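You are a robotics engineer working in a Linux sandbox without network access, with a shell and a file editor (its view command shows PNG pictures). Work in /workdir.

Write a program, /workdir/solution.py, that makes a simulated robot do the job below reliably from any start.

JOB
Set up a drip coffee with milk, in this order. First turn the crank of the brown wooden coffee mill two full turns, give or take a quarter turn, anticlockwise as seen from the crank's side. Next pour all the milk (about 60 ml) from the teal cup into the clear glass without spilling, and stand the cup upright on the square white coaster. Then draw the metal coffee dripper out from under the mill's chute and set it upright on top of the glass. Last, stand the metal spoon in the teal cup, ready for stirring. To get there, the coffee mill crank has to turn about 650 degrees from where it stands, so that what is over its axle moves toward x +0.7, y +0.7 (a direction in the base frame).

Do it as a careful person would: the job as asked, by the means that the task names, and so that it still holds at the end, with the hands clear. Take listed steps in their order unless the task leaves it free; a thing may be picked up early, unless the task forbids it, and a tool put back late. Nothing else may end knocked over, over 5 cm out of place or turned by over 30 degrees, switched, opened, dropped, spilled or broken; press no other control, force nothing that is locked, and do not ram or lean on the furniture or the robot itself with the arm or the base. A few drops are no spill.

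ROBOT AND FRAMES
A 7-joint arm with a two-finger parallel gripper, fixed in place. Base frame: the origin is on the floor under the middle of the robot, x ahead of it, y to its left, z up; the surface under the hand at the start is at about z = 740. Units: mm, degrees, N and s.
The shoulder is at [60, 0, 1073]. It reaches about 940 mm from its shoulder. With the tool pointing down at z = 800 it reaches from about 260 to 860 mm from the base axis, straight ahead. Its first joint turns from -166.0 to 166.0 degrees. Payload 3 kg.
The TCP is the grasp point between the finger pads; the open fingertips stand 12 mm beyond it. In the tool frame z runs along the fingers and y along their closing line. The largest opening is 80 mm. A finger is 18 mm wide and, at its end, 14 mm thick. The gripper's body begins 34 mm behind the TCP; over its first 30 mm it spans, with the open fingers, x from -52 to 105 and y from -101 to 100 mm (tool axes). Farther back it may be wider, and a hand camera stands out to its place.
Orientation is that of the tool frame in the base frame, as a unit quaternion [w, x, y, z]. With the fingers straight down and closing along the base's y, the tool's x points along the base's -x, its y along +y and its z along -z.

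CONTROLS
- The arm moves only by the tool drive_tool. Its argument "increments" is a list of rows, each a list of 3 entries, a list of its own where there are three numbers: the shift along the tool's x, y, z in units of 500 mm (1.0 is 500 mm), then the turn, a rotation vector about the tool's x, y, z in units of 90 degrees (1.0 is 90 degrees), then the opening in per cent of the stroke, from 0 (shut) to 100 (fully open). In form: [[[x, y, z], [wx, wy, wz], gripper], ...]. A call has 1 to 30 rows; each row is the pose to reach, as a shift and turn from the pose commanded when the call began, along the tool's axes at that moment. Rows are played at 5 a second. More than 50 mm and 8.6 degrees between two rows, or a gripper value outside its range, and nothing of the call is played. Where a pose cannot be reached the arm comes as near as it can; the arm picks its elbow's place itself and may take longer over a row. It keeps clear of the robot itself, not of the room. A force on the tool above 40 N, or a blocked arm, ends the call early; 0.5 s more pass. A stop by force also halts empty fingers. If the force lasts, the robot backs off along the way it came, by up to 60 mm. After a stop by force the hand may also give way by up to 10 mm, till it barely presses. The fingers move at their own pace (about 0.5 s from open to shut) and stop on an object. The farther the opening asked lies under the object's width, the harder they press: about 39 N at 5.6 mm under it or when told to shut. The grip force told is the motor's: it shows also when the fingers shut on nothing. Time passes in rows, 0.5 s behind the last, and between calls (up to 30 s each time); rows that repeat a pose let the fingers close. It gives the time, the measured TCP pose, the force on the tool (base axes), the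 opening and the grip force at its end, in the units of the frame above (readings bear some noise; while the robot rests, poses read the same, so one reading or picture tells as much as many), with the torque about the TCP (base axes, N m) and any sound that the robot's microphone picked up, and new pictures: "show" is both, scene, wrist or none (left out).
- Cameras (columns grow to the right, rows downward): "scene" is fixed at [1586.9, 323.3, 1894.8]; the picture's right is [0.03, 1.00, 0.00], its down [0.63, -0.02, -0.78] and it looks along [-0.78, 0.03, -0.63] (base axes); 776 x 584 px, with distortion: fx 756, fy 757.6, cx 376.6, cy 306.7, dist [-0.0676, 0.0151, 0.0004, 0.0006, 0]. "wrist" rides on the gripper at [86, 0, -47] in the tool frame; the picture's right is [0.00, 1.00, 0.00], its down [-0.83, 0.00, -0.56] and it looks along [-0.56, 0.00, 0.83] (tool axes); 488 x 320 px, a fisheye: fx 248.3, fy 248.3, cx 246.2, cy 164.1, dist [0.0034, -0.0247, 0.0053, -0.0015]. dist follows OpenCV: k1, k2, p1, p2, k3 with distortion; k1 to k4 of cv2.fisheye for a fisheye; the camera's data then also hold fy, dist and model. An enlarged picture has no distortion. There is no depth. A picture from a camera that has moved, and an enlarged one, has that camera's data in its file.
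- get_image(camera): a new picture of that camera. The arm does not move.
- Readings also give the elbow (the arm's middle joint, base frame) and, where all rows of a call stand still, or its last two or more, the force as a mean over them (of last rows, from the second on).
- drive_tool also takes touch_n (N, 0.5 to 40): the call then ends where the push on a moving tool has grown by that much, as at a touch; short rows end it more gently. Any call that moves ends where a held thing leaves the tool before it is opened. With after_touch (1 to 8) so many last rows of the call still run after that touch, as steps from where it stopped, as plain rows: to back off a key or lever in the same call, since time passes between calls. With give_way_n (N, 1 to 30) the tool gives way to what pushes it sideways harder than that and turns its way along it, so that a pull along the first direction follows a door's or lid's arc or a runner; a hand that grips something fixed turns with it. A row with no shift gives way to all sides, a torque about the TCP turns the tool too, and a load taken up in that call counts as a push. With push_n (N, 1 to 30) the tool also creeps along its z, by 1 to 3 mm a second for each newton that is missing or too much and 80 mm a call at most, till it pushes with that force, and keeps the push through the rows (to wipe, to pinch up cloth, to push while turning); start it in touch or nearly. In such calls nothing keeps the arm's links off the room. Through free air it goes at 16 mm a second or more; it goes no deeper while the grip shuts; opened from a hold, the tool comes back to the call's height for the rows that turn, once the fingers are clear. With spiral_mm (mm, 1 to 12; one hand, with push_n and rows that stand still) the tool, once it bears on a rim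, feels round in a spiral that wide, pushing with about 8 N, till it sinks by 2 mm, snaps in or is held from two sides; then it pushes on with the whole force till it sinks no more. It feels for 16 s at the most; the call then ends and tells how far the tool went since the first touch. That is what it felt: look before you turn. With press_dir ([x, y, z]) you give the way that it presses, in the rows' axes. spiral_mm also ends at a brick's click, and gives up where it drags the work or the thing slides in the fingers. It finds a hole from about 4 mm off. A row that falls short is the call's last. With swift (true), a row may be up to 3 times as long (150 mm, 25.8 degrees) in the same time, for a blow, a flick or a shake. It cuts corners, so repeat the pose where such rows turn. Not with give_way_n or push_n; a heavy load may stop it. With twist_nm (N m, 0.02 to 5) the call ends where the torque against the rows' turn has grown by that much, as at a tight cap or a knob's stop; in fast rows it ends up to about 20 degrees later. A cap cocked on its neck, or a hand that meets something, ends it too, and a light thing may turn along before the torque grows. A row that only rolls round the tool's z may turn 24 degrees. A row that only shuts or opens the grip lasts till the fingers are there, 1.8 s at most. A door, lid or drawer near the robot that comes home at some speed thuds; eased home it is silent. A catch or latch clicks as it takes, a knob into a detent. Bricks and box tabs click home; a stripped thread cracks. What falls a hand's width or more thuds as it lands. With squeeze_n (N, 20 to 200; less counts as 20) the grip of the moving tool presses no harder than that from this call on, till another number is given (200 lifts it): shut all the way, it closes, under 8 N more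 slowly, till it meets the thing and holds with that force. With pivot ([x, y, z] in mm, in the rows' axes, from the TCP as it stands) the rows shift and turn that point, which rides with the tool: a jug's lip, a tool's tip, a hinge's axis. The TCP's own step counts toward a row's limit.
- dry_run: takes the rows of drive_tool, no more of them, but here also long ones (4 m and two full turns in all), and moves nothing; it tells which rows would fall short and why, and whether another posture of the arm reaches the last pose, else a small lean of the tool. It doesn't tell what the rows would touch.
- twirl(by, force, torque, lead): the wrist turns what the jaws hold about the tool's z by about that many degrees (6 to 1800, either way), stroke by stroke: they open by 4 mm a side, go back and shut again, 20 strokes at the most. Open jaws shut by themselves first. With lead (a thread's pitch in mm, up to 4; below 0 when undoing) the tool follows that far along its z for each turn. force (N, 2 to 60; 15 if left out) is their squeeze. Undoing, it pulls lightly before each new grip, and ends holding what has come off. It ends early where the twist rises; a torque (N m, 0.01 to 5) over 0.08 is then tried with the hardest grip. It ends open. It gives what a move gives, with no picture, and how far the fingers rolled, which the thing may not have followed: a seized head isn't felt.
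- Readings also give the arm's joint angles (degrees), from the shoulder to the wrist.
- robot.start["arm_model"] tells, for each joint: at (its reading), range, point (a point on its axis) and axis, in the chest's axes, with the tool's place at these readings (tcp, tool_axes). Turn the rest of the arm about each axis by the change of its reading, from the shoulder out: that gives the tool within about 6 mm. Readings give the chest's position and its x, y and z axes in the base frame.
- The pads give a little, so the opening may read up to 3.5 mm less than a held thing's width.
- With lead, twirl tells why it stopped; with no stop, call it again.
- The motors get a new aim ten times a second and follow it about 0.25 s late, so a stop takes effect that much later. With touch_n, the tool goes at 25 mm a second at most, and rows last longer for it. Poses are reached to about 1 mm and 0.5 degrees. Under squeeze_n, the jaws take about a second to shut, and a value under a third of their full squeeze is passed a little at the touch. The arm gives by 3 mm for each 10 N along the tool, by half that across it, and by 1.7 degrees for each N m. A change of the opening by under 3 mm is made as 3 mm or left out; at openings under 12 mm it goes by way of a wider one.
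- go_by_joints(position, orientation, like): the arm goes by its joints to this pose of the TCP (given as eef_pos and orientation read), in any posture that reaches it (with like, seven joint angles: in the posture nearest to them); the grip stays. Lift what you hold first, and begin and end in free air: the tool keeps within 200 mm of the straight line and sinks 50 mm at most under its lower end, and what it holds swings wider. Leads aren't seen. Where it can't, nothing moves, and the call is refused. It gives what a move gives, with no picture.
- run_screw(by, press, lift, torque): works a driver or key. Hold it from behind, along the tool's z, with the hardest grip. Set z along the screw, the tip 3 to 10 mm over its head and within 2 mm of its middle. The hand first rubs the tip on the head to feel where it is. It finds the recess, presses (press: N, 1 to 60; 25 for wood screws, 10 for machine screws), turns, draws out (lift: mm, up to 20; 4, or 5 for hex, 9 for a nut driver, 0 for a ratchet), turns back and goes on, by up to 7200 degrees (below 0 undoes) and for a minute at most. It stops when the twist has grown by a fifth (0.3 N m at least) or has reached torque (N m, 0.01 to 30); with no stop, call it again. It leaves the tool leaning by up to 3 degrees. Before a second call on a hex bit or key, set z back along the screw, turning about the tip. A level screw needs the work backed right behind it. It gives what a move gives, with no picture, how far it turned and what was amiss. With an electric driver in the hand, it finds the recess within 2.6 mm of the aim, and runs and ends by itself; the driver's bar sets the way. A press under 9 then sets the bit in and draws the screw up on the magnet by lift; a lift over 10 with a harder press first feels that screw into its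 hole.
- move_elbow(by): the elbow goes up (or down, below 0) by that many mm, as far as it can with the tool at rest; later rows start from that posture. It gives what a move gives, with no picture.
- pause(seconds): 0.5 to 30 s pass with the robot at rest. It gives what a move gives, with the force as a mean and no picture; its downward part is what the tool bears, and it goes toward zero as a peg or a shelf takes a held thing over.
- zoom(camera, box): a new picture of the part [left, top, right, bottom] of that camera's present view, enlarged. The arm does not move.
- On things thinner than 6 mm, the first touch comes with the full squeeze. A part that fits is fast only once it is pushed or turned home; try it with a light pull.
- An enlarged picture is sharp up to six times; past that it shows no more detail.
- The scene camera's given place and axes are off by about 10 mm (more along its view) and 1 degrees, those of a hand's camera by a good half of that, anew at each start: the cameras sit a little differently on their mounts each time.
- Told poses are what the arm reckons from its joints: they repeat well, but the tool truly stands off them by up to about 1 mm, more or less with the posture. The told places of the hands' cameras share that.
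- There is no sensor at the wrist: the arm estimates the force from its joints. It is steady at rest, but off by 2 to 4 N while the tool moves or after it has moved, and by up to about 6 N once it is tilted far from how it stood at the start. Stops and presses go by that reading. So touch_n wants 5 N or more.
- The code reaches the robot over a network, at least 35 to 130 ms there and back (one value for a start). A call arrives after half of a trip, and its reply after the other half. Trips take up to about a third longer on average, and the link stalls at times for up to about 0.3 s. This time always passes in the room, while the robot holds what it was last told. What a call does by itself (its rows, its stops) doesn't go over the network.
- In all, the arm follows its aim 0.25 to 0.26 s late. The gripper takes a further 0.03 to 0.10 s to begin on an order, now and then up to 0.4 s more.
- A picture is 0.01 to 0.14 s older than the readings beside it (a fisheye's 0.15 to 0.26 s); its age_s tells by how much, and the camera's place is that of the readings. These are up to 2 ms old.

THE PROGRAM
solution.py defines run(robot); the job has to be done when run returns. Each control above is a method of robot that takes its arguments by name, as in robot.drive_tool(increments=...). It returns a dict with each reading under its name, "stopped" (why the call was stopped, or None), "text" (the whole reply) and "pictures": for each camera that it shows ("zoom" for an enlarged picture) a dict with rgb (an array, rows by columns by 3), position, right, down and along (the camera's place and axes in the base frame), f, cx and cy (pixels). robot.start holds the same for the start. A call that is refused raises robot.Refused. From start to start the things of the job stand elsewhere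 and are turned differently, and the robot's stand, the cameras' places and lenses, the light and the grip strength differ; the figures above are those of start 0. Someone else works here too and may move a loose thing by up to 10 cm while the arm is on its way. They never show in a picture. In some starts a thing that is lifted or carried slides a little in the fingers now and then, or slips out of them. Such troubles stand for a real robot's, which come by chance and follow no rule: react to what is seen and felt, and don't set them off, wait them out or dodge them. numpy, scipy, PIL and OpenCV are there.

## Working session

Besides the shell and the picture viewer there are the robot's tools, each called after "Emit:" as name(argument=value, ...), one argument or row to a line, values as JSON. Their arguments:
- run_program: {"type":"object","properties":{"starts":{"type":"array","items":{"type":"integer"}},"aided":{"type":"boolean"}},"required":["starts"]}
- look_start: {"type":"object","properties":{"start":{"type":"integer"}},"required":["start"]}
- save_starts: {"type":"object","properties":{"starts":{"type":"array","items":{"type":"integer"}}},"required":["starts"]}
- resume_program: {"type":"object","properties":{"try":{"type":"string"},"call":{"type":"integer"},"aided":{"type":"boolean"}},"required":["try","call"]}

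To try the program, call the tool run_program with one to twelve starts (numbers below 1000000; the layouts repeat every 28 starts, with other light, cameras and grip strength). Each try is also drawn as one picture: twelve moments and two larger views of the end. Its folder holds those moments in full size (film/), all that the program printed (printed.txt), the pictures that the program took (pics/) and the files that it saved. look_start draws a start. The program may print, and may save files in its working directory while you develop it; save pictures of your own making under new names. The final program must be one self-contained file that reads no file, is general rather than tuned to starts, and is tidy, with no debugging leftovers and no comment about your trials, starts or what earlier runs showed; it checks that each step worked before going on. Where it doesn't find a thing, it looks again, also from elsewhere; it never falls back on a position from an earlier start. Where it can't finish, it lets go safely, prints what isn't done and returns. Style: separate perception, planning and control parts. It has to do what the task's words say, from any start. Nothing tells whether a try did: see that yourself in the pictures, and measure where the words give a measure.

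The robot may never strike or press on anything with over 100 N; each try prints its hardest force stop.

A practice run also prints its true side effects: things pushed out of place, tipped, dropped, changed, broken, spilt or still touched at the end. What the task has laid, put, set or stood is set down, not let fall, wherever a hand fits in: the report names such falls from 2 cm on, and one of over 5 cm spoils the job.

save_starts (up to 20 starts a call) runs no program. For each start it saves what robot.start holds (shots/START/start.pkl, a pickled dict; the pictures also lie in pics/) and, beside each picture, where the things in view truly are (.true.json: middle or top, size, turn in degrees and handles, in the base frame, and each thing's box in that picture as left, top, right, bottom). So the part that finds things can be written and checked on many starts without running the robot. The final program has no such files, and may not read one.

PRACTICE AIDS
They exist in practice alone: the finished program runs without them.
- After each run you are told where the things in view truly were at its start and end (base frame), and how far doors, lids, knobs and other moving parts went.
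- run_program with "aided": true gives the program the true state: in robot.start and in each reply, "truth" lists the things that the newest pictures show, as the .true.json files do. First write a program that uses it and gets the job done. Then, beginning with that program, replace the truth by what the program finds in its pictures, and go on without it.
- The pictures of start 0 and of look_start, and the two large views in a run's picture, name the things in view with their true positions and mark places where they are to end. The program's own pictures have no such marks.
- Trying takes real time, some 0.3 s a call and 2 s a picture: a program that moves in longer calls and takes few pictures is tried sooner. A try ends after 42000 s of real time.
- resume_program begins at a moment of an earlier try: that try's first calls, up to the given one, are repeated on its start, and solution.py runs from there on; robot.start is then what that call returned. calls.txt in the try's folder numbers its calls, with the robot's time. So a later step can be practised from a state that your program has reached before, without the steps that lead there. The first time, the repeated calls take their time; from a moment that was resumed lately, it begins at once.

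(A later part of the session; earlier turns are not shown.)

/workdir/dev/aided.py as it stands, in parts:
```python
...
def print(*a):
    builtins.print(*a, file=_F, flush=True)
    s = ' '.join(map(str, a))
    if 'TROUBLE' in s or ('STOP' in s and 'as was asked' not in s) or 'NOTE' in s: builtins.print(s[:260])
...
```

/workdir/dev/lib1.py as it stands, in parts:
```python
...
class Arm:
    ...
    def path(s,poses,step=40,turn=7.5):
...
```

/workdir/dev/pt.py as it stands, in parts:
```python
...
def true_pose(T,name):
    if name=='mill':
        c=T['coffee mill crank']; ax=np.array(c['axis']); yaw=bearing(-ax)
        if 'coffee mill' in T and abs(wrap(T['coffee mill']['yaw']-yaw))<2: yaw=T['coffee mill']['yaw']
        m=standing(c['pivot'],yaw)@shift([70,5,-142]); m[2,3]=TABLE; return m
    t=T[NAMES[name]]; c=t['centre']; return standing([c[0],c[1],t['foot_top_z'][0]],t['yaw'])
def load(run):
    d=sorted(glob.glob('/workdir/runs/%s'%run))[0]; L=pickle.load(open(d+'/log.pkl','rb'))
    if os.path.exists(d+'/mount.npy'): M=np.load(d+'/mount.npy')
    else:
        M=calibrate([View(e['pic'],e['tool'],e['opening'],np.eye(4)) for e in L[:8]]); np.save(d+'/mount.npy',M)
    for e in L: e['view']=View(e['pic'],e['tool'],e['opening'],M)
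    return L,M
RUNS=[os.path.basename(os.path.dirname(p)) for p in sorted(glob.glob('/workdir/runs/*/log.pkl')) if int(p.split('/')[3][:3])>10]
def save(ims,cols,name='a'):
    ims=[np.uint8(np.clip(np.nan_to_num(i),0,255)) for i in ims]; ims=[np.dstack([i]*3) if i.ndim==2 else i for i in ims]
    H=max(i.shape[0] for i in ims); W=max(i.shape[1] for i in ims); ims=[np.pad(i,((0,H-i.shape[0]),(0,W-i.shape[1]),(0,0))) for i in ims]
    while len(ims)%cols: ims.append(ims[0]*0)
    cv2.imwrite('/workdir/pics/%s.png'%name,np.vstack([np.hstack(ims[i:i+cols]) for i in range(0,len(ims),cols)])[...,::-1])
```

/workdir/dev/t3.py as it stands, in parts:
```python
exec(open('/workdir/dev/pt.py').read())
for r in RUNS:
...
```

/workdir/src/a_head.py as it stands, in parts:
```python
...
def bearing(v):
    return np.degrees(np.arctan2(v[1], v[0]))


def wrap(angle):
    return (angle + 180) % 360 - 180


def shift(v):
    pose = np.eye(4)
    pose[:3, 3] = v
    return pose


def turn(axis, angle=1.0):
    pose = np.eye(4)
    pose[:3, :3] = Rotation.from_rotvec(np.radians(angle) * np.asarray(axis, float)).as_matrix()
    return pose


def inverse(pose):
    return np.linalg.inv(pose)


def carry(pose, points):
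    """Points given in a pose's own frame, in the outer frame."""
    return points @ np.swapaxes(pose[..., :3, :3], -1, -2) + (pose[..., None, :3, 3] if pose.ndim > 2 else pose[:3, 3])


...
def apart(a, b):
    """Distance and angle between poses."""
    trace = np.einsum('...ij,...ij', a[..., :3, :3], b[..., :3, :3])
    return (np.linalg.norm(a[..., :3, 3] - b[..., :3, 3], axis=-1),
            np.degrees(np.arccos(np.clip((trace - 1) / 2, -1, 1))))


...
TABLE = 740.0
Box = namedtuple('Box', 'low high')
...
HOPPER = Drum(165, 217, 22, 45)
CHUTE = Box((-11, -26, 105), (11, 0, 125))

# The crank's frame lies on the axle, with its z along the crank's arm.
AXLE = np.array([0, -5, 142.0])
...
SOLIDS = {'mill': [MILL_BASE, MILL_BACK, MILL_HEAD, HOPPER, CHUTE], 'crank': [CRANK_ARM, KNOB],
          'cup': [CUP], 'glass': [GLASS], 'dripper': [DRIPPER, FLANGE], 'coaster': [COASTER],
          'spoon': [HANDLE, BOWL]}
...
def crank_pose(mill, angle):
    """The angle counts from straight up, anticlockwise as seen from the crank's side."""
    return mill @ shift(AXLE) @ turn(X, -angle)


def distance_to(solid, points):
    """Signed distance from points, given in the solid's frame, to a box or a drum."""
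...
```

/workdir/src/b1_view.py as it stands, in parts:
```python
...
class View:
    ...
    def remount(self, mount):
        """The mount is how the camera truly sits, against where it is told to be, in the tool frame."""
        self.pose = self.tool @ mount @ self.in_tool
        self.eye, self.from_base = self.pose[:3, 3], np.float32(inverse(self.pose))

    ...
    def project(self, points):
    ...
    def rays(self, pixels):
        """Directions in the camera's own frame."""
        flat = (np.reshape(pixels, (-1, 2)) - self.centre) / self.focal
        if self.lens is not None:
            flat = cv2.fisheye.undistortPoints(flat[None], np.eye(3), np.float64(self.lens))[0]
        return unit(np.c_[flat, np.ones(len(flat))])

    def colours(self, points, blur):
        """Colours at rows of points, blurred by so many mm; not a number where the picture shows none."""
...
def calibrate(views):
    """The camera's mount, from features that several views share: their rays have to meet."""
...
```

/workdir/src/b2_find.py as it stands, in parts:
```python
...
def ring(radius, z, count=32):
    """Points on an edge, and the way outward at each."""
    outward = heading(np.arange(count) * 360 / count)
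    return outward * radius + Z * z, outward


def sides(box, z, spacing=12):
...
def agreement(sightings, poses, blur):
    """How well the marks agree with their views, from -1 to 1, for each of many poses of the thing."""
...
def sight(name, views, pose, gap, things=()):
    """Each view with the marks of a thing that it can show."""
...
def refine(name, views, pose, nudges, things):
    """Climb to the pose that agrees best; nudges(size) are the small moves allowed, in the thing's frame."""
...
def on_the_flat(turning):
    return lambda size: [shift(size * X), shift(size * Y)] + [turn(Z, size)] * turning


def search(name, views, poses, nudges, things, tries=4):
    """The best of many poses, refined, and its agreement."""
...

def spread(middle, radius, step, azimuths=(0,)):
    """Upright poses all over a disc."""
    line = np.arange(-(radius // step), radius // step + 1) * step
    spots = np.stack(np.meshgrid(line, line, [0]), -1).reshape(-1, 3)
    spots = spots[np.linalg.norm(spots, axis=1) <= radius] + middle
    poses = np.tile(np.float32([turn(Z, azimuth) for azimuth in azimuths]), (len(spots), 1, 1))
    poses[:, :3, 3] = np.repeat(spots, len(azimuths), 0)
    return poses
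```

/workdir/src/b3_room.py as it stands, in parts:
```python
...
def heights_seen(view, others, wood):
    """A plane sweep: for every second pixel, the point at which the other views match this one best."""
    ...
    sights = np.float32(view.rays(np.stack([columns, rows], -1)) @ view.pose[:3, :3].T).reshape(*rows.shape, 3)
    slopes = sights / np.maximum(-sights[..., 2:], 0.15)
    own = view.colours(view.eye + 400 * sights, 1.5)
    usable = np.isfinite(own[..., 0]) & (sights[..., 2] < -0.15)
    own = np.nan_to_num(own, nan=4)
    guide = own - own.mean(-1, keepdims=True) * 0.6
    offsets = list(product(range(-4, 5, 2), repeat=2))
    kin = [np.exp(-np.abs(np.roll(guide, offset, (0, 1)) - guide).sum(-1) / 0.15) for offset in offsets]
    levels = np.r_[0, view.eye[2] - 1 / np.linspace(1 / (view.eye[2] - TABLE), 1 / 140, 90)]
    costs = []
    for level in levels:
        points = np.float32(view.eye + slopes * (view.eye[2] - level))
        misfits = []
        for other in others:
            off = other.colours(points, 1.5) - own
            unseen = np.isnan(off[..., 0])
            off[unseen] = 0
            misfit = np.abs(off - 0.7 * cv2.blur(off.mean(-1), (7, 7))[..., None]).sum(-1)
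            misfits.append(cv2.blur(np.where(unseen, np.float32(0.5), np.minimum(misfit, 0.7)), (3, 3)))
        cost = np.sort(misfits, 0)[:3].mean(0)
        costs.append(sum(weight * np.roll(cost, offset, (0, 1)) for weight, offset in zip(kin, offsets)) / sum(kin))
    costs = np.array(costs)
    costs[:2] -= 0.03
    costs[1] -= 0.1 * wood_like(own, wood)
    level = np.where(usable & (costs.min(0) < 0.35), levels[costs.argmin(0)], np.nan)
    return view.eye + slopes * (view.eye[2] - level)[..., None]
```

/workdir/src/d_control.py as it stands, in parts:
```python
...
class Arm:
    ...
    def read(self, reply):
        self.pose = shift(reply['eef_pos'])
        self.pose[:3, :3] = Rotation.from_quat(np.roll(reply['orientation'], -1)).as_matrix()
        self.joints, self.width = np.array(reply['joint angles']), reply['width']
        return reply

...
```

View /workdir/pics/a.png

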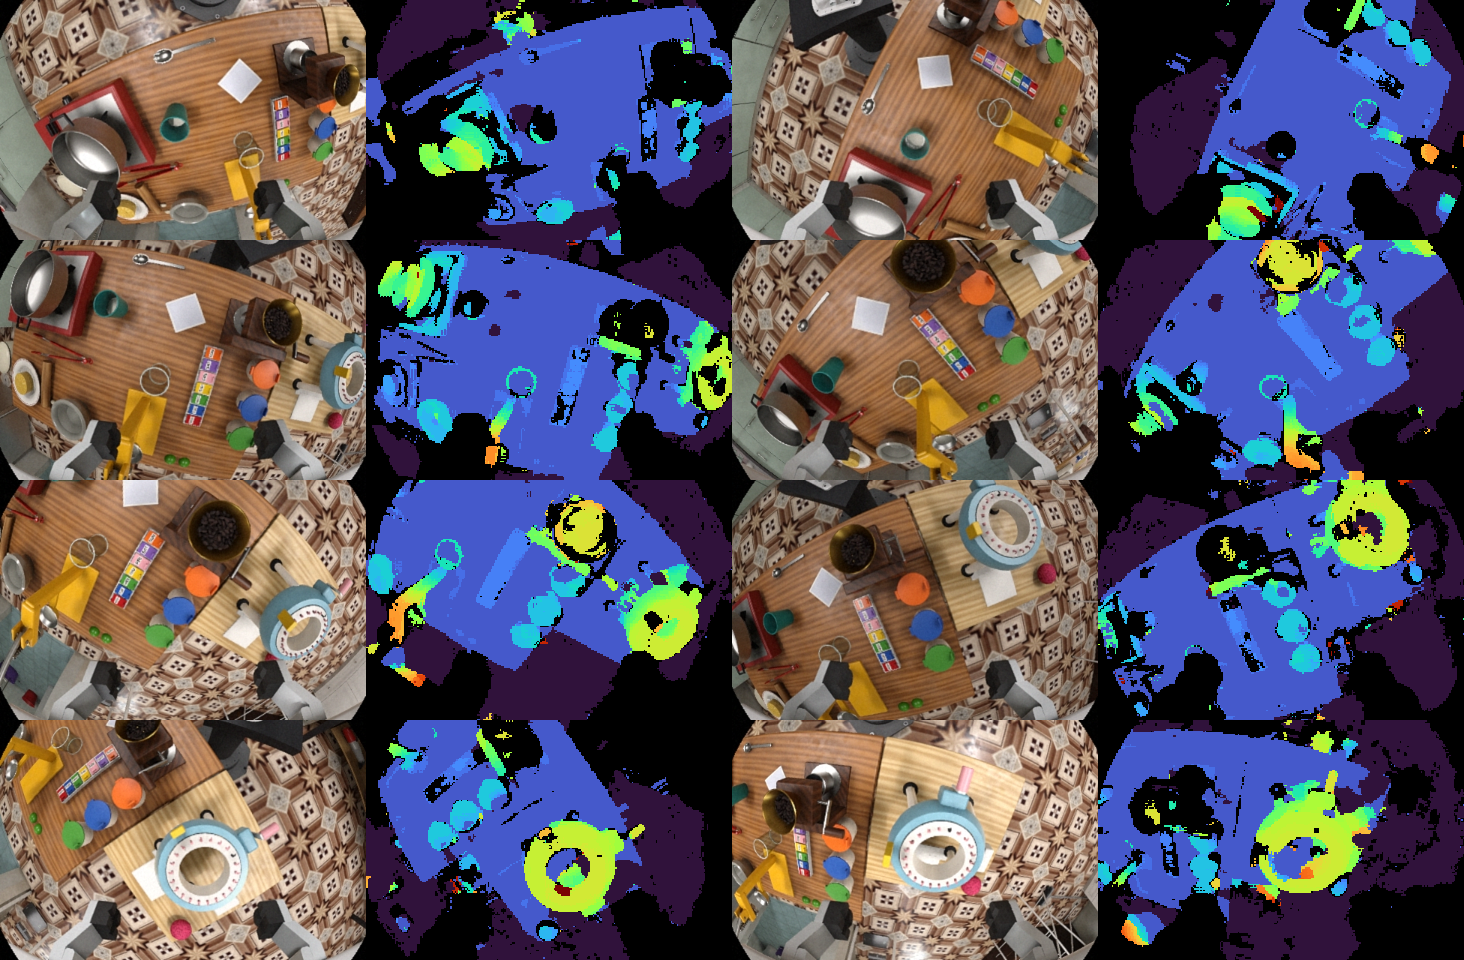

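```bash
cd /workdir && python - <<'E'
p=open('src/b3_room.py').read()
p=p.replace("1 / 140, 90)]","1 / 150, 72)]").replace("np.sort(misfits, 0)[:3].mean(0)","np.tensordot(np.float32([0.4, 0.4, 0.2]), np.sort(misfits, 0)[:3], 1)").replace("costs.min(0) < 0.35","costs.min(0) < 0.4")
p+='''
def surface_points(views, wood):
    """Points of the room's surfaces on which more views agree than see past them."""
    clouds = [heights_seen(view, [other for other in views if other is not view], wood) for view in views]
    points = np.concatenate([cloud[cloud[..., 2] > TABLE - 1] for cloud in clouds])
    agree, differ = np.zeros((2, len(points)))
    for view, cloud in zip(views, clouds):
        column, row = np.int32(np.round(view.project(points).clip(-9, 9999) / 2)).T
        inside = (column >= 0) & (column < cloud.shape[1]) & (row >= 0) & (row < cloud.shape[0])
        below = np.where(inside, points[:, 2] - cloud[row * inside, column * inside, 2], np.nan)
        agree += np.abs(below) < 10
        differ += below > 30
    return points[(agree >= 2) & (agree > differ + 1)]

'''
open('src/b3_room.py','w').write(p)
E
cat > dev/t4.py <<'E'
exec(open('/workdir/dev/pt.py').read())
ims=[]
for r in sys.argv[1:] or RUNS:
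    L,M=load(r); views=[e['view'] for e in L[:8]]; T=L[7]['truth']
    P=np.concatenate([carry(true_pose(T,n),ring(70,0)[0]) for n in('cup','glass')])[None]
    wood=np.nanmedian(np.concatenate([v.colours(P,3)[0] for v in views]),0)
    t=time.time(); pts=surface_points(views,wood); print(r,time.time()-t,len(pts),flush=True); np.save('/tmp/pts_%s.npy'%r,pts)
    Lp=carry(inverse(true_pose(T,'mill')),pts); H=np.full((150,260),-50.); i=np.int32((Lp[:,0]+500)/5); j=np.int32((500-Lp[:,1])/5); ok=(i>=0)&(i<260)&(j>=0)&(j<150)
    np.maximum.at(H,(j[ok],i[ok]),Lp[ok,2])
    im=cv2.resize(cv2.applyColorMap(np.uint8(np.clip((H+40)/400*255,0,255)),cv2.COLORMAP_TURBO)[...,::-1]*(H>-40)[...,None].astype(np.uint8),None,fx=2,fy=2,interpolation=0); cv2.putText(im,r,(3,14),0,.5,(255,255,255),1); ims.append(im)
save(ims,3)
E
python dev/t4.py
```

```text
011_start6 20.803442239761353 120223
012_start0 19.250676155090332 127704
012_start1 18.82887077331543 133489
012_start4 17.758323431015015 128208
013_start10 17.39396572113037 144051
013_start2 16.58104372024536 118236
013_start3 16.28883147239685 121542
013_start32 16.322681427001953 141293
013_start5 16.345300674438477 124009
013_start7 16.775458812713623 127761
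```

View /workdir/pics/a.png

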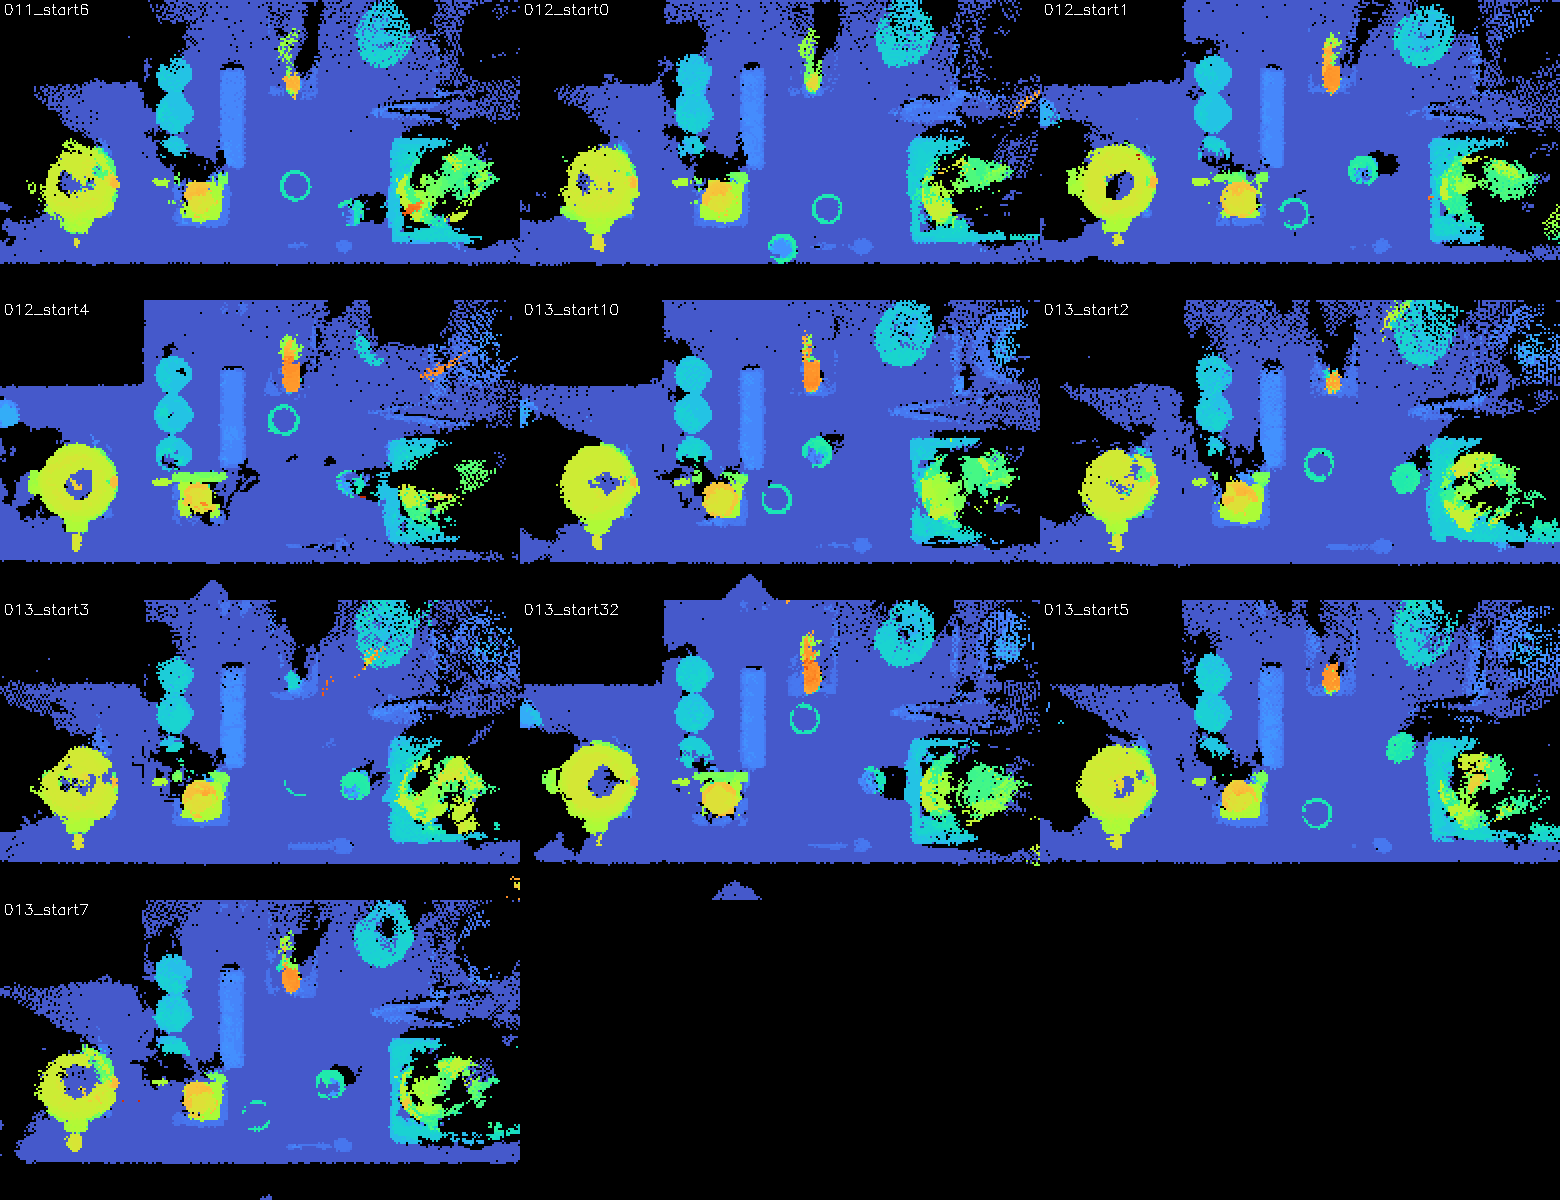

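```bash
cd /workdir && cat > src/b3_room.py <<'E'

def wood_like(colours, wood):
    """Whether colours could be the table's, in light or shade."""
    off = colours - wood
    return (np.abs(np.diff(off, axis=-1)).max(-1) < 0.14) & (off[..., 1] > -0.7) & (off[..., 1] < 0.4)


def plane_sweep(view, others, wood):
    """For every second pixel: the point at which the other views match it best, and if it is wood."""
    rows, columns = np.indices(view.open.shape)[:, ::2, ::2]
    sights = np.float32(view.rays(np.stack([columns, rows], -1)) @ view.pose[:3, :3].T).reshape(*rows.shape, 3)
    slopes = sights / np.maximum(-sights[..., 2:], 0.15)
    own = view.colours(view.eye + 400 * sights, 1.5)
    usable = np.isfinite(own[..., 0]) & (sights[..., 2] < -0.15)
    own = np.nan_to_num(own, nan=4)
    guide = own - own.mean(-1, keepdims=True) * 0.6
    offsets = list(product(range(-4, 5, 2), repeat=2))
    kin = [np.exp(-np.abs(np.roll(guide, offset, (0, 1)) - guide).sum(-1) / 0.15) for offset in offsets]
    depths = np.r_[view.eye[2], 1 / np.linspace(1 / (view.eye[2] - TABLE), 1 / 150, 72)]
    costs = []
    for depth in depths:
        misfits = []
        for other in others:
            off = other.colours(np.float32(view.eye + slopes * depth), 1.5) - own
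            unseen = np.isnan(off[..., 0])
            off[unseen] = 0
            misfit = np.abs(off - 0.7 * cv2.blur(off.mean(-1), (7, 7))[..., None]).sum(-1)
            misfits.append(cv2.blur(np.where(unseen, np.float32(0.5), np.minimum(misfit, 0.7)), (3, 3)))
        cost = np.tensordot(np.float32([0.4, 0.4, 0.2]), np.sort(misfits, 0)[:3], 1)
        costs.append(sum(weight * np.roll(cost, offset, (0, 1)) for weight, offset in zip(kin, offsets)) / sum(kin))
    costs, wooden = np.array(costs), wood_like(own, wood)
    costs[:2] -= 0.03       # floor and table are likelier than anything between
    costs[1] -= 0.1 * wooden
    depth = np.where(usable & (costs.min(0) < 0.4), depths[costs.argmin(0)], np.nan)
    return np.dstack([view.eye + slopes * depth[..., None], wooden])


def surface_points(views, wood):
    """Points from the table up on which more views agree than see past them, and which are wood."""
    clouds = []
    for view in views:
        middle = view.eye + 450 * view.pose[:3, 2]
        alike = sorted(views, key=lambda other: np.linalg.norm(other.eye + 450 * other.pose[:3, 2] - middle))
        clouds.append(plane_sweep(view, alike[1:7], wood))
    points = np.concatenate([cloud[cloud[..., 2] > TABLE - 1] for cloud in clouds])
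    agree, differ = np.zeros((2, len(points)))
    for view, cloud in zip(views, clouds):
        column, row = np.int32(np.round(view.project(points[:, :3]).clip(-9, 9999) / 2)).T
        inside = (column >= 0) & (column < cloud.shape[1]) & (row >= 0) & (row < cloud.shape[0])
        beyond = np.where(inside, points[:, 2] - cloud[row * inside, column * inside, 2], np.nan)
        agree += np.abs(beyond) < 10
        differ += beyond > 30
    points = points[(agree >= 2) & (agree > differ + 1)]
    return points[:, :3], points[:, 3] > 0


class Room:
    """Maps of the bare table and of what else stands about."""
    CELL, SIZE = 6.0, np.array([240, 240, 100])

    def __init__(self, middle, points, wooden):
        self.corner = np.float32([*(middle[:2] - self.CELL * self.SIZE[:2] / 2), TABLE])
        inside = (np.abs(points[:, :2] - middle[:2]) < self.CELL * (self.SIZE[:2] / 2 - 1)).all(1)
        self.points, wooden = points[inside], wooden[inside]
        wood = self.tally(self.points[wooden & (self.points[:, 2] < TABLE + 3)])
        other = self.tally(self.points[~wooden & (self.points[:, 2] < TABLE + 15)])
        patches, _ = ndimage.label(ndimage.binary_opening(ndimage.binary_closing(wood > other), iterations=2))
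        self.bare = patches == 1 + np.bincount(patches.ravel(), minlength=2)[1:].argmax()
        self.near_table = ndimage.distance_transform_edt(~self.bare) * self.CELL < 60
        self.flat_things = self.near_table & ndimage.binary_dilation(other > wood / 2)
        self.gaps = self.footings = None

    def cells(self, points):
        cells = np.int32((points - self.corner) / self.CELL + 0.5).clip(0, self.SIZE - 1)
        return cells[..., 0], cells[..., 1], cells[..., 2]

    def tally(self, points):
        counts = np.zeros(self.SIZE[:2])
        np.add.at(counts, self.cells(points)[:2], 1)
        return counts

    def leave_out(self, things):
        """The things of the job, given as (name, pose), have shapes of their own and are no clutter."""
        points = self.points[self.points[:, 2] > TABLE + 8]
        ground = self.corner + self.CELL * np.moveaxis(np.indices((*self.SIZE[:2], 1)), 0, -1)[:, :, 0]
        for name, pose in things:
            for solid in SOLIDS[name]:
                local = carry(inverse(pose), points)
                points = points[np.minimum(distance_to(solid, local), distance_to(solid, local - 20 * Z)) > 16]
                self.bare |= distance_to(solid, carry(inverse(pose), ground)) < 14
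        counts = np.zeros(self.SIZE, np.float32)
        np.add.at(counts, self.cells(points), 1)
        sure = (counts > 0) & (ndimage.uniform_filter(counts, 3) * 27 > 5.5)
        filled = np.logical_or.accumulate(sure[..., ::-1], axis=2)[..., ::-1]
        filled[0, 0, 0] = True
        self.gaps = np.float32(ndimage.distance_transform_edt(~filled) * self.CELL)
        self.footings = ndimage.distance_transform_edt(ndimage.binary_closing(self.bare) & ~filled[..., 0]) * self.CELL

    def gap(self, points):
        """Distance to the clutter."""
        return self.gaps[self.cells(points)]

    def footing(self, points):
        """Distance to the nearest place that is not bare table."""
        return self.footings[self.cells(points)[:2]]

E
cat > src/b4_scene.py <<'E'

class Scene:
    """Where everything is, as far as the pictures tell."""
    SURE = {'hopper': 0.3, 'mill': 0.2, 'crank': 0.2, 'cup': 0.35, 'glass': 0.3, 'dripper': 0.3, 'coaster': 0.45, 'spoon': 0.35}
    SEARCH = {'coaster': (6, range(0, 90, 10)), 'spoon': (5, range(0, 360, 6))}

    def __init__(self):
        self.at, self.room, self.mount = {}, None, np.eye(4)

    def top(self, name):
        solid = SOLIDS[name][0]
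        return carry(self.at[name], Z * (solid.top if isinstance(solid, Drum) else solid.high[2]))

    def opaque(self, *without):
        return [(name, pose) for name, pose in self.at.items() if name not in (*without, 'glass')]

    def support(self, name, points):
        """Height of what a thing would stand on, at each of the points."""
        heights = np.full(len(points), TABLE)
        for other in {'cup': ['coaster'], 'dripper': ['coaster', 'mill', 'glass']}.get(name, []):
            if other in self.at:
                top = self.top(other)[2]
                local = carry(inverse(self.at[other]), points * [1, 1, 0] + Z * (top - 1))
                heights[distance_to(SOLIDS[other][0], local) < 0] = top
        return heights

    def look(self, name, views, middle, radius, where=None):
        """The best fit for a thing upright within the radius, and its agreement."""
        step, azimuths = self.SEARCH.get(name, (4, [bearing(self.at.get(name, np.eye(4))[:3, 0])]))
        spots = disc(middle, radius, step)
        if where is not None:
            spots = spots[where[self.room.cells(spots)[:2]]]
        spots[:, 2] = self.support(name, spots)
        things = self.opaque(name, *(['mill', 'crank'] if name == 'hopper' else []))
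        return search(name, views, upright(spots, azimuths), on_the_flat(name in self.SEARCH), things)

    def find(self, name, views, radius):
        """Update a thing's place, if it is seen within the radius of where it was."""
        pose, score = self.look(name, views, self.at[name][:3, 3], radius, self.room.near_table)
        if score > self.SURE[name]:
            self.at[name] = pose
        return score > self.SURE[name]

    def find_mill(self, views, radius):
        """Update the mill's place by its hopper and its sides."""
        before = self.at['mill']
        hopper, score = self.look('hopper', views, before[:3, 3], radius)
        if score < self.SURE['hopper']:
            return False
        pose, score = search('mill', views, upright(hopper[None, :3, 3], range(0, 360, 4)), on_the_flat(True),
                             self.opaque('mill'), tries=6)
        if score > self.SURE['mill']:
            self.at['mill'] = pose
        return score > self.SURE['mill']

    def find_crank(self, views):
        """The crank's angle within a turn, if it is seen."""
        def rate(angle, gap):
            pose = crank_pose(self.at['mill'], angle)
            sightings = sight('crank', views, pose, gap, self.opaque('crank'))
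            return agreement(sightings, pose[None], gap / 2)[0] if sightings else 0
        angle = max(range(0, 360, 4), key=lambda angle: rate(angle, 4))
        score, angle = max((rate(near, 2), near) for near in angle + np.arange(-5, 5.1, 0.5))
        if score < self.SURE['crank']:
            return None
        self.at['crank'] = crank_pose(self.at['mill'], angle)
        return angle

    def sit_camera(self, views):
        self.mount = calibrate(views)
        for view in views:
            view.remount(self.mount)

    def sketch(self, views, middle):
        """First places of the tall things; tells whether all were seen."""
        self.sit_camera(views)
        for name, look in (('mill', 'hopper'), ('cup', 'cup'), ('glass', 'glass')):
            self.at[name], score = self.look(look, views, middle, 1000)
            if score < self.SURE[look]:
                self.at = {}
                return False
        return True

    def survey(self, views):
        """Find all things and map the room; tells which things were not seen."""
        self.sit_camera(views)
        around = np.concatenate([carry(self.at[name], ring(70, 0)[0]) for name in ('cup', 'glass')])[None]
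        wood = np.nanmedian(np.concatenate([view.colours(around, 3)[0] for view in views]), 0)
        middle = np.mean([self.at[name][:3, 3] for name in ('mill', 'cup', 'glass')], 0)
        self.room = Room(middle, *surface_points(views, wood))
        if not self.find_mill(views, 130) or self.find_crank(views) is None:
            return ['mill']
        self.at['dripper'] = self.at['mill'] @ shift(UNDER_CHUTE)
        missing = [name for name in ('cup', 'glass') if not self.find(name, views, 130)]
        for name in ('coaster', 'spoon'):
            pose, score = self.look(name, views, middle, 700, self.room.flat_things)
            if score > self.SURE[name]:
                self.at[name] = pose
            else:
                missing.append(name)
        self.room.leave_out(self.at.items())
        return missing

E
python - <<'E'
p=open('/workdir/src/b2_find.py').read()
i=p.index('def spread(')
p=p[:i]+'''def disc(middle, radius, step):
    line = np.arange(-(radius // step), radius // step + 1.0) * step
    spots = np.stack(np.meshgrid(line, line, [0]), -1).reshape(-1, 3)
    return spots[np.linalg.norm(spots, axis=1) <= radius] + middle


def upright(spots, azimuths):
    """Poses at each spot, turned each way."""
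    poses = np.tile(np.float32([turn(Z, azimuth) for azimuth in azimuths]), (len(spots), 1, 1))
    poses[:, :3, 3] = np.repeat(spots, len(azimuths), 0)
    return poses

'''
open('/workdir/src/b2_find.py','w').write(p)
h=open('/workdir/src/a_head.py').read()
h=h.replace("CHUTE = Box((-11, -26, 105), (11, 0, 125))\n","CHUTE = Box((-11, -26, 105), (11, 0, 125))\nUNDER_CHUTE = np.array([0, -15, 12.0])\n")
open('/workdir/src/a_head.py','w').write(h)
E
cat > dev/t5.py <<'E'
exec(open('/workdir/dev/pt.py').read())
_sp=surface_points
_look=Scene.look
def look(self,name,views,middle,radius,where=None):
    t=time.time(); P,s=_look(self,name,views,middle,radius,where); G=true_pose(T,'mill' if name=='hopper' else name)
    print(' %s %.1f %.2f %.0fs'%(name,np.linalg.norm((P-G)[:3,3]),s,time.time()-t),end=' |'); return P,s
Scene.look=look
for r in sys.argv[1:] or RUNS:
    L,M=load(r); views=[e['view'] for e in L[:8]]; T=L[7]['truth']; print(r,end='')
    def surface_points(views,wood):
        f='/tmp/sp_%s.pkl'%r
        if not os.path.exists(f): pickle.dump(_sp(views,wood),open(f,'wb'))
        return pickle.load(open(f,'rb'))
    S=Scene(); S.sit_camera=lambda v:None; ok=S.sketch(views,np.array([60,0,740.])); print(ok); t=time.time(); print(S.survey(views),'%.0fs'%(time.time()-t),'mill',np.array(apart(S.at['mill'],true_pose(T,'mill'))),'spoon',np.array(apart(S.at['spoon'],true_pose(T,'spoon'))),flush=True)
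    del S.sit_camera; pickle.dump((S.at,S.room.__dict__),open('/tmp/scene_%s.pkl'%r,'wb'))
E
python dev/t5.py
```

```text
011_start6 hopper 4.1 0.45 3s | cup 1.0 0.56 5s | glass 0.9 0.56 5s |True
 hopper 4.1 0.45 0s | cup 1.0 0.56 0s | glass 0.9 0.56 0s | coaster 0.4 0.72 1s | spoon 0.5 0.47 6s |[] 25s mill [3.86 1.75] spoon [0.49 0.5 ]
012_start0 hopper 3.2 0.43 3s | cup 1.3 0.55 5s | glass 1.0 0.53 5s |True
 hopper 1.7 0.44 0s | cup 1.3 0.55 0s | glass 1.0 0.53 0s | coaster 1.6 0.75 1s | spoon 1.0 0.43 5s |[] 24s mill [3.86 2.25] spoon [1.02 0.5 ]
012_start1 hopper 0.8 0.57 3s | cup 1.8 0.52 6s | glass 0.4 0.52 5s |True
 hopper 0.8 0.57 0s | cup 1.8 0.52 0s | glass 0.4 0.52 0s | coaster 1.0 0.63 1s | spoon 1.9 0.48 7s |[] 25s mill [0.76 0.75] spoon [1.94 0.  ]
012_start4 hopper 0.5 0.63 3s | cup 1.3 0.56 5s | glass 2.6 0.50 5s |True
 hopper 0.5 0.63 0s | cup 1.3 0.56 0s | glass 2.6 0.50 0s | coaster 1.0 0.69 1s | spoon 2.7 0.44 6s |[] 24s mill [0.54 0.25] spoon [2.71 0.  ]
013_start10 hopper 1.7 0.57 3s | cup 2.1 0.54 5s | glass 1.1 0.60 5s |True
 hopper 1.7 0.57 0s | cup 2.1 0.54 0s | glass 1.1 0.60 0s | coaster 0.8 0.73 1s | spoon 1.1 0.48 7s |[] 25s mill [0.86 0.25] spoon [1.13 0.  ]
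013_start2 hopper 2.3 0.43 3s | cup 2.5 0.53 5s | glass 0.8 0.53 6s |True
 hopper 2.8 0.42 0s | cup 1.6 0.53 0s | glass 0.8 0.53 0s | coaster 0.7 0.71 1s | spoon 0.5 0.50 7s |[] 28s mill [3.82 2.  ] spoon [0.46 0.25]
013_start3 hopper 2.7 0.58 4s | cup 2.5 0.59 7s | glass 1.2 0.56 7s |True
 hopper 2.7 0.58 0s | cup 2.5 0.59 0s | glass 1.2 0.56 0s | coaster 2.4 0.82 1s | spoon 1.0 0.51 7s |[] 27s mill [2.95 1.25] spoon [0.99 0.25]
013_start32 hopper 1.6 0.66 3s | cup 0.6 0.58 6s | glass 1.2 0.60 6s |True
 hopper 1.6 0.66 0s | cup 0.6 0.58 0s | glass 1.2 0.60 0s | coaster 0.8 0.80 1s | spoon 0.6 0.48 8s |[] 27s mill [1.61 0.75] spoon [0.63 0.25]
013_start5 hopper 4.5 0.51 3s | cup 2.7 0.55 6s | glass 2.9 0.60 6s |True
 hopper 4.5 0.51 0s | cup 2.7 0.55 0s | glass 2.9 0.60 0s | coaster 3.4 0.77 1s | spoon 4.1 0.45 7s |[] 27s mill [2.08 1.  ] spoon [4.13 0.5 ]
013_start7 hopper 3.1 0.48 4s | cup 2.2 0.55 7s | glass 1.0 0.63 5s |True
 hopper 3.1 0.48 0s | cup 2.2 0.55 0s | glass 1.0 0.63 0s | coaster 1.0 0.74 1s | spoon 1.9 0.46 9s |[] 33s mill [2.54 1.  ] spoon [1.88 0.25]
```

```bash
cd /workdir && cat > dev/t6.py <<'E'
exec(open('/workdir/dev/pt.py').read())
for r in sys.argv[1:] or RUNS:
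    L,M=load(r); S=Scene(); S.at,d=pickle.load(open('/tmp/scene_%s.pkl'%r,'rb')); S.room=Room.__new__(Room); S.room.__dict__=d; print(r,end=' ')
    for idx in ((8,9,10),(12,13,14)):
        T=L[idx[-1]]['truth']; views=[L[i]['view'] for i in idx]; t=time.time(); ok=S.find_mill(views,100); a=S.find_crank(views); G=true_pose(T,'mill'); E=inverse(G)@S.at['mill']
        sc=refine('mill',views,S.at['mill'],on_the_flat(True),S.opaque('mill'))[1]; cs=agreement(sight('crank',views,S.at['crank'],2,S.opaque('crank')),S.at['crank'][None],1)[0]
        print('| mill',ok,E[:2,3].round(1),'%.1f %.2f'%(bearing(E[:3,0]),sc),'crank %.1f %.2f'%(wrap(a-T['coffee mill crank']['now']),cs),'%.0fs'%(time.time()-t),end=' ')
    print()
E
python dev/t6.py
```

```text
011_start6 | mill True [-0.5 -1.4] -1.0 0.40 crank -4.5 0.50 1s | mill True [-0.1 -1.4] -1.2 0.42 crank -1.6 0.48 1s 
012_start0 | mill True [ 0.  -1.7] -1.2 0.40 crank -5.0 0.51 1s | mill True [-0.6 -1.2] -1.2 0.39 crank -1.9 0.54 1s 
012_start1 | mill True [-1.5 -0.9] -1.0 0.41 crank -7.5 0.53 1s | mill True [-2.  -1.2] -1.0 0.39 crank -0.8 0.52 1s 
012_start4 | mill True [-0.6 -1.4] -0.5 0.43 crank -5.0 0.61 1s | mill True [-1.4 -1.1] -0.5 0.43 crank 0.1 0.56 1s 
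013_start10 | mill True [-1.7 -1. ] -1.0 0.39 crank -3.5 0.52 1s | mill True [-1.9 -1.1] -0.7 0.38 crank -0.2 0.48 1s 
013_start2 | mill True [ 0.3 -1.3] -1.0 0.38 crank -6.0 0.51 1s | mill True [-0.1 -0.4] -1.0 0.37 crank 0.1 0.45 1s 
013_start3 | mill True [ 0.8 -0.2] -0.5 0.43 crank -9.0 0.54 1s | mill True [0.2 0.4] -0.5 0.40 crank 1.1 0.46 1s 
013_start32 | mill True [-0.1 -0.2] -0.5 0.45 crank -9.0 0.57 1s | mill True [-0.2  0.9] -0.2 0.44 crank 1.2 0.53 1s 
013_start5 | mill True [-2.9 -0.9] -1.7 0.37 crank -10.0 0.46 1s | mill True [-3.2 -0.9] -1.0 0.37 crank -0.5 0.44 1s 
013_start7 | mill True [-1.4 -2. ] -2.0 0.44 crank -9.0 0.46 1s | mill True [-1.4 -1.4] -1.5 0.42 crank -2.1 0.52 1s 
```

```bash
cd /workdir && cat > dev/t7.py <<'E'
exec(open('/workdir/dev/pt.py').read())
L,M=load(sys.argv[1]); ims=[]
for i in (8,9,10):
    e=L[i]; T=L[10]['truth']; v=e['view']; G=true_pose(T,'mill'); C=crank_pose(G,T['coffee mill crank']['now']); K=2.2
    c=v.project(carry(G,np.array([-30,0,130.]))); im=cv2.resize(v.rgb,None,fx=K,fy=K,interpolation=cv2.INTER_CUBIC)
    for name,P in (('mill',G),('crank',C)):
        for view,m in sight(name,[v],P,0,[('mill',G)]):
            for p in (v.project(carry(P,m[:,:3]))+.5)*K-.5: cv2.circle(im,np.int32(np.round(p)),1,(0,255,0),-1)
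    x,y=np.int32(c*K); ims.append(im[max(0,y-360):y+360,max(0,x-380):x+380])
save(ims,2)
print(T['coffee mill crank'],T['coffee mill'],T['coffee mill hopper'])
E
python dev/t7.py 013_start32
```

```text
{'name': 'coffee mill crank', 'centre': [418.0, -205.0, 897.0], 'handles': [[434.0, -205.0, 901.0]], 'moves': 'turns', 'axis': [0.71, 0.71, 0.0], 'pivot': [375.0, -191.0, 882.0], 'now': 70.0, 'shut_open': [0.0, 360.0]} {'name': 'coffee mill', 'centre': [331.0, -246.0, 822.0], 'size': [140.0, 135.0, 165.0], 'yaw': -135.0, 'tilt': 0, 'foot_top_z': [740.0, 905.0]} {'name': 'coffee mill hopper', 'centre': [329.0, -244.0, 930.0], 'moves': 'turns', 'axis': [0.0, 0.0, 1.0], 'pivot': [329.0, -244.0, 906.0], 'now': 0.0, 'shut_open': [0.0, 5.0]}
```

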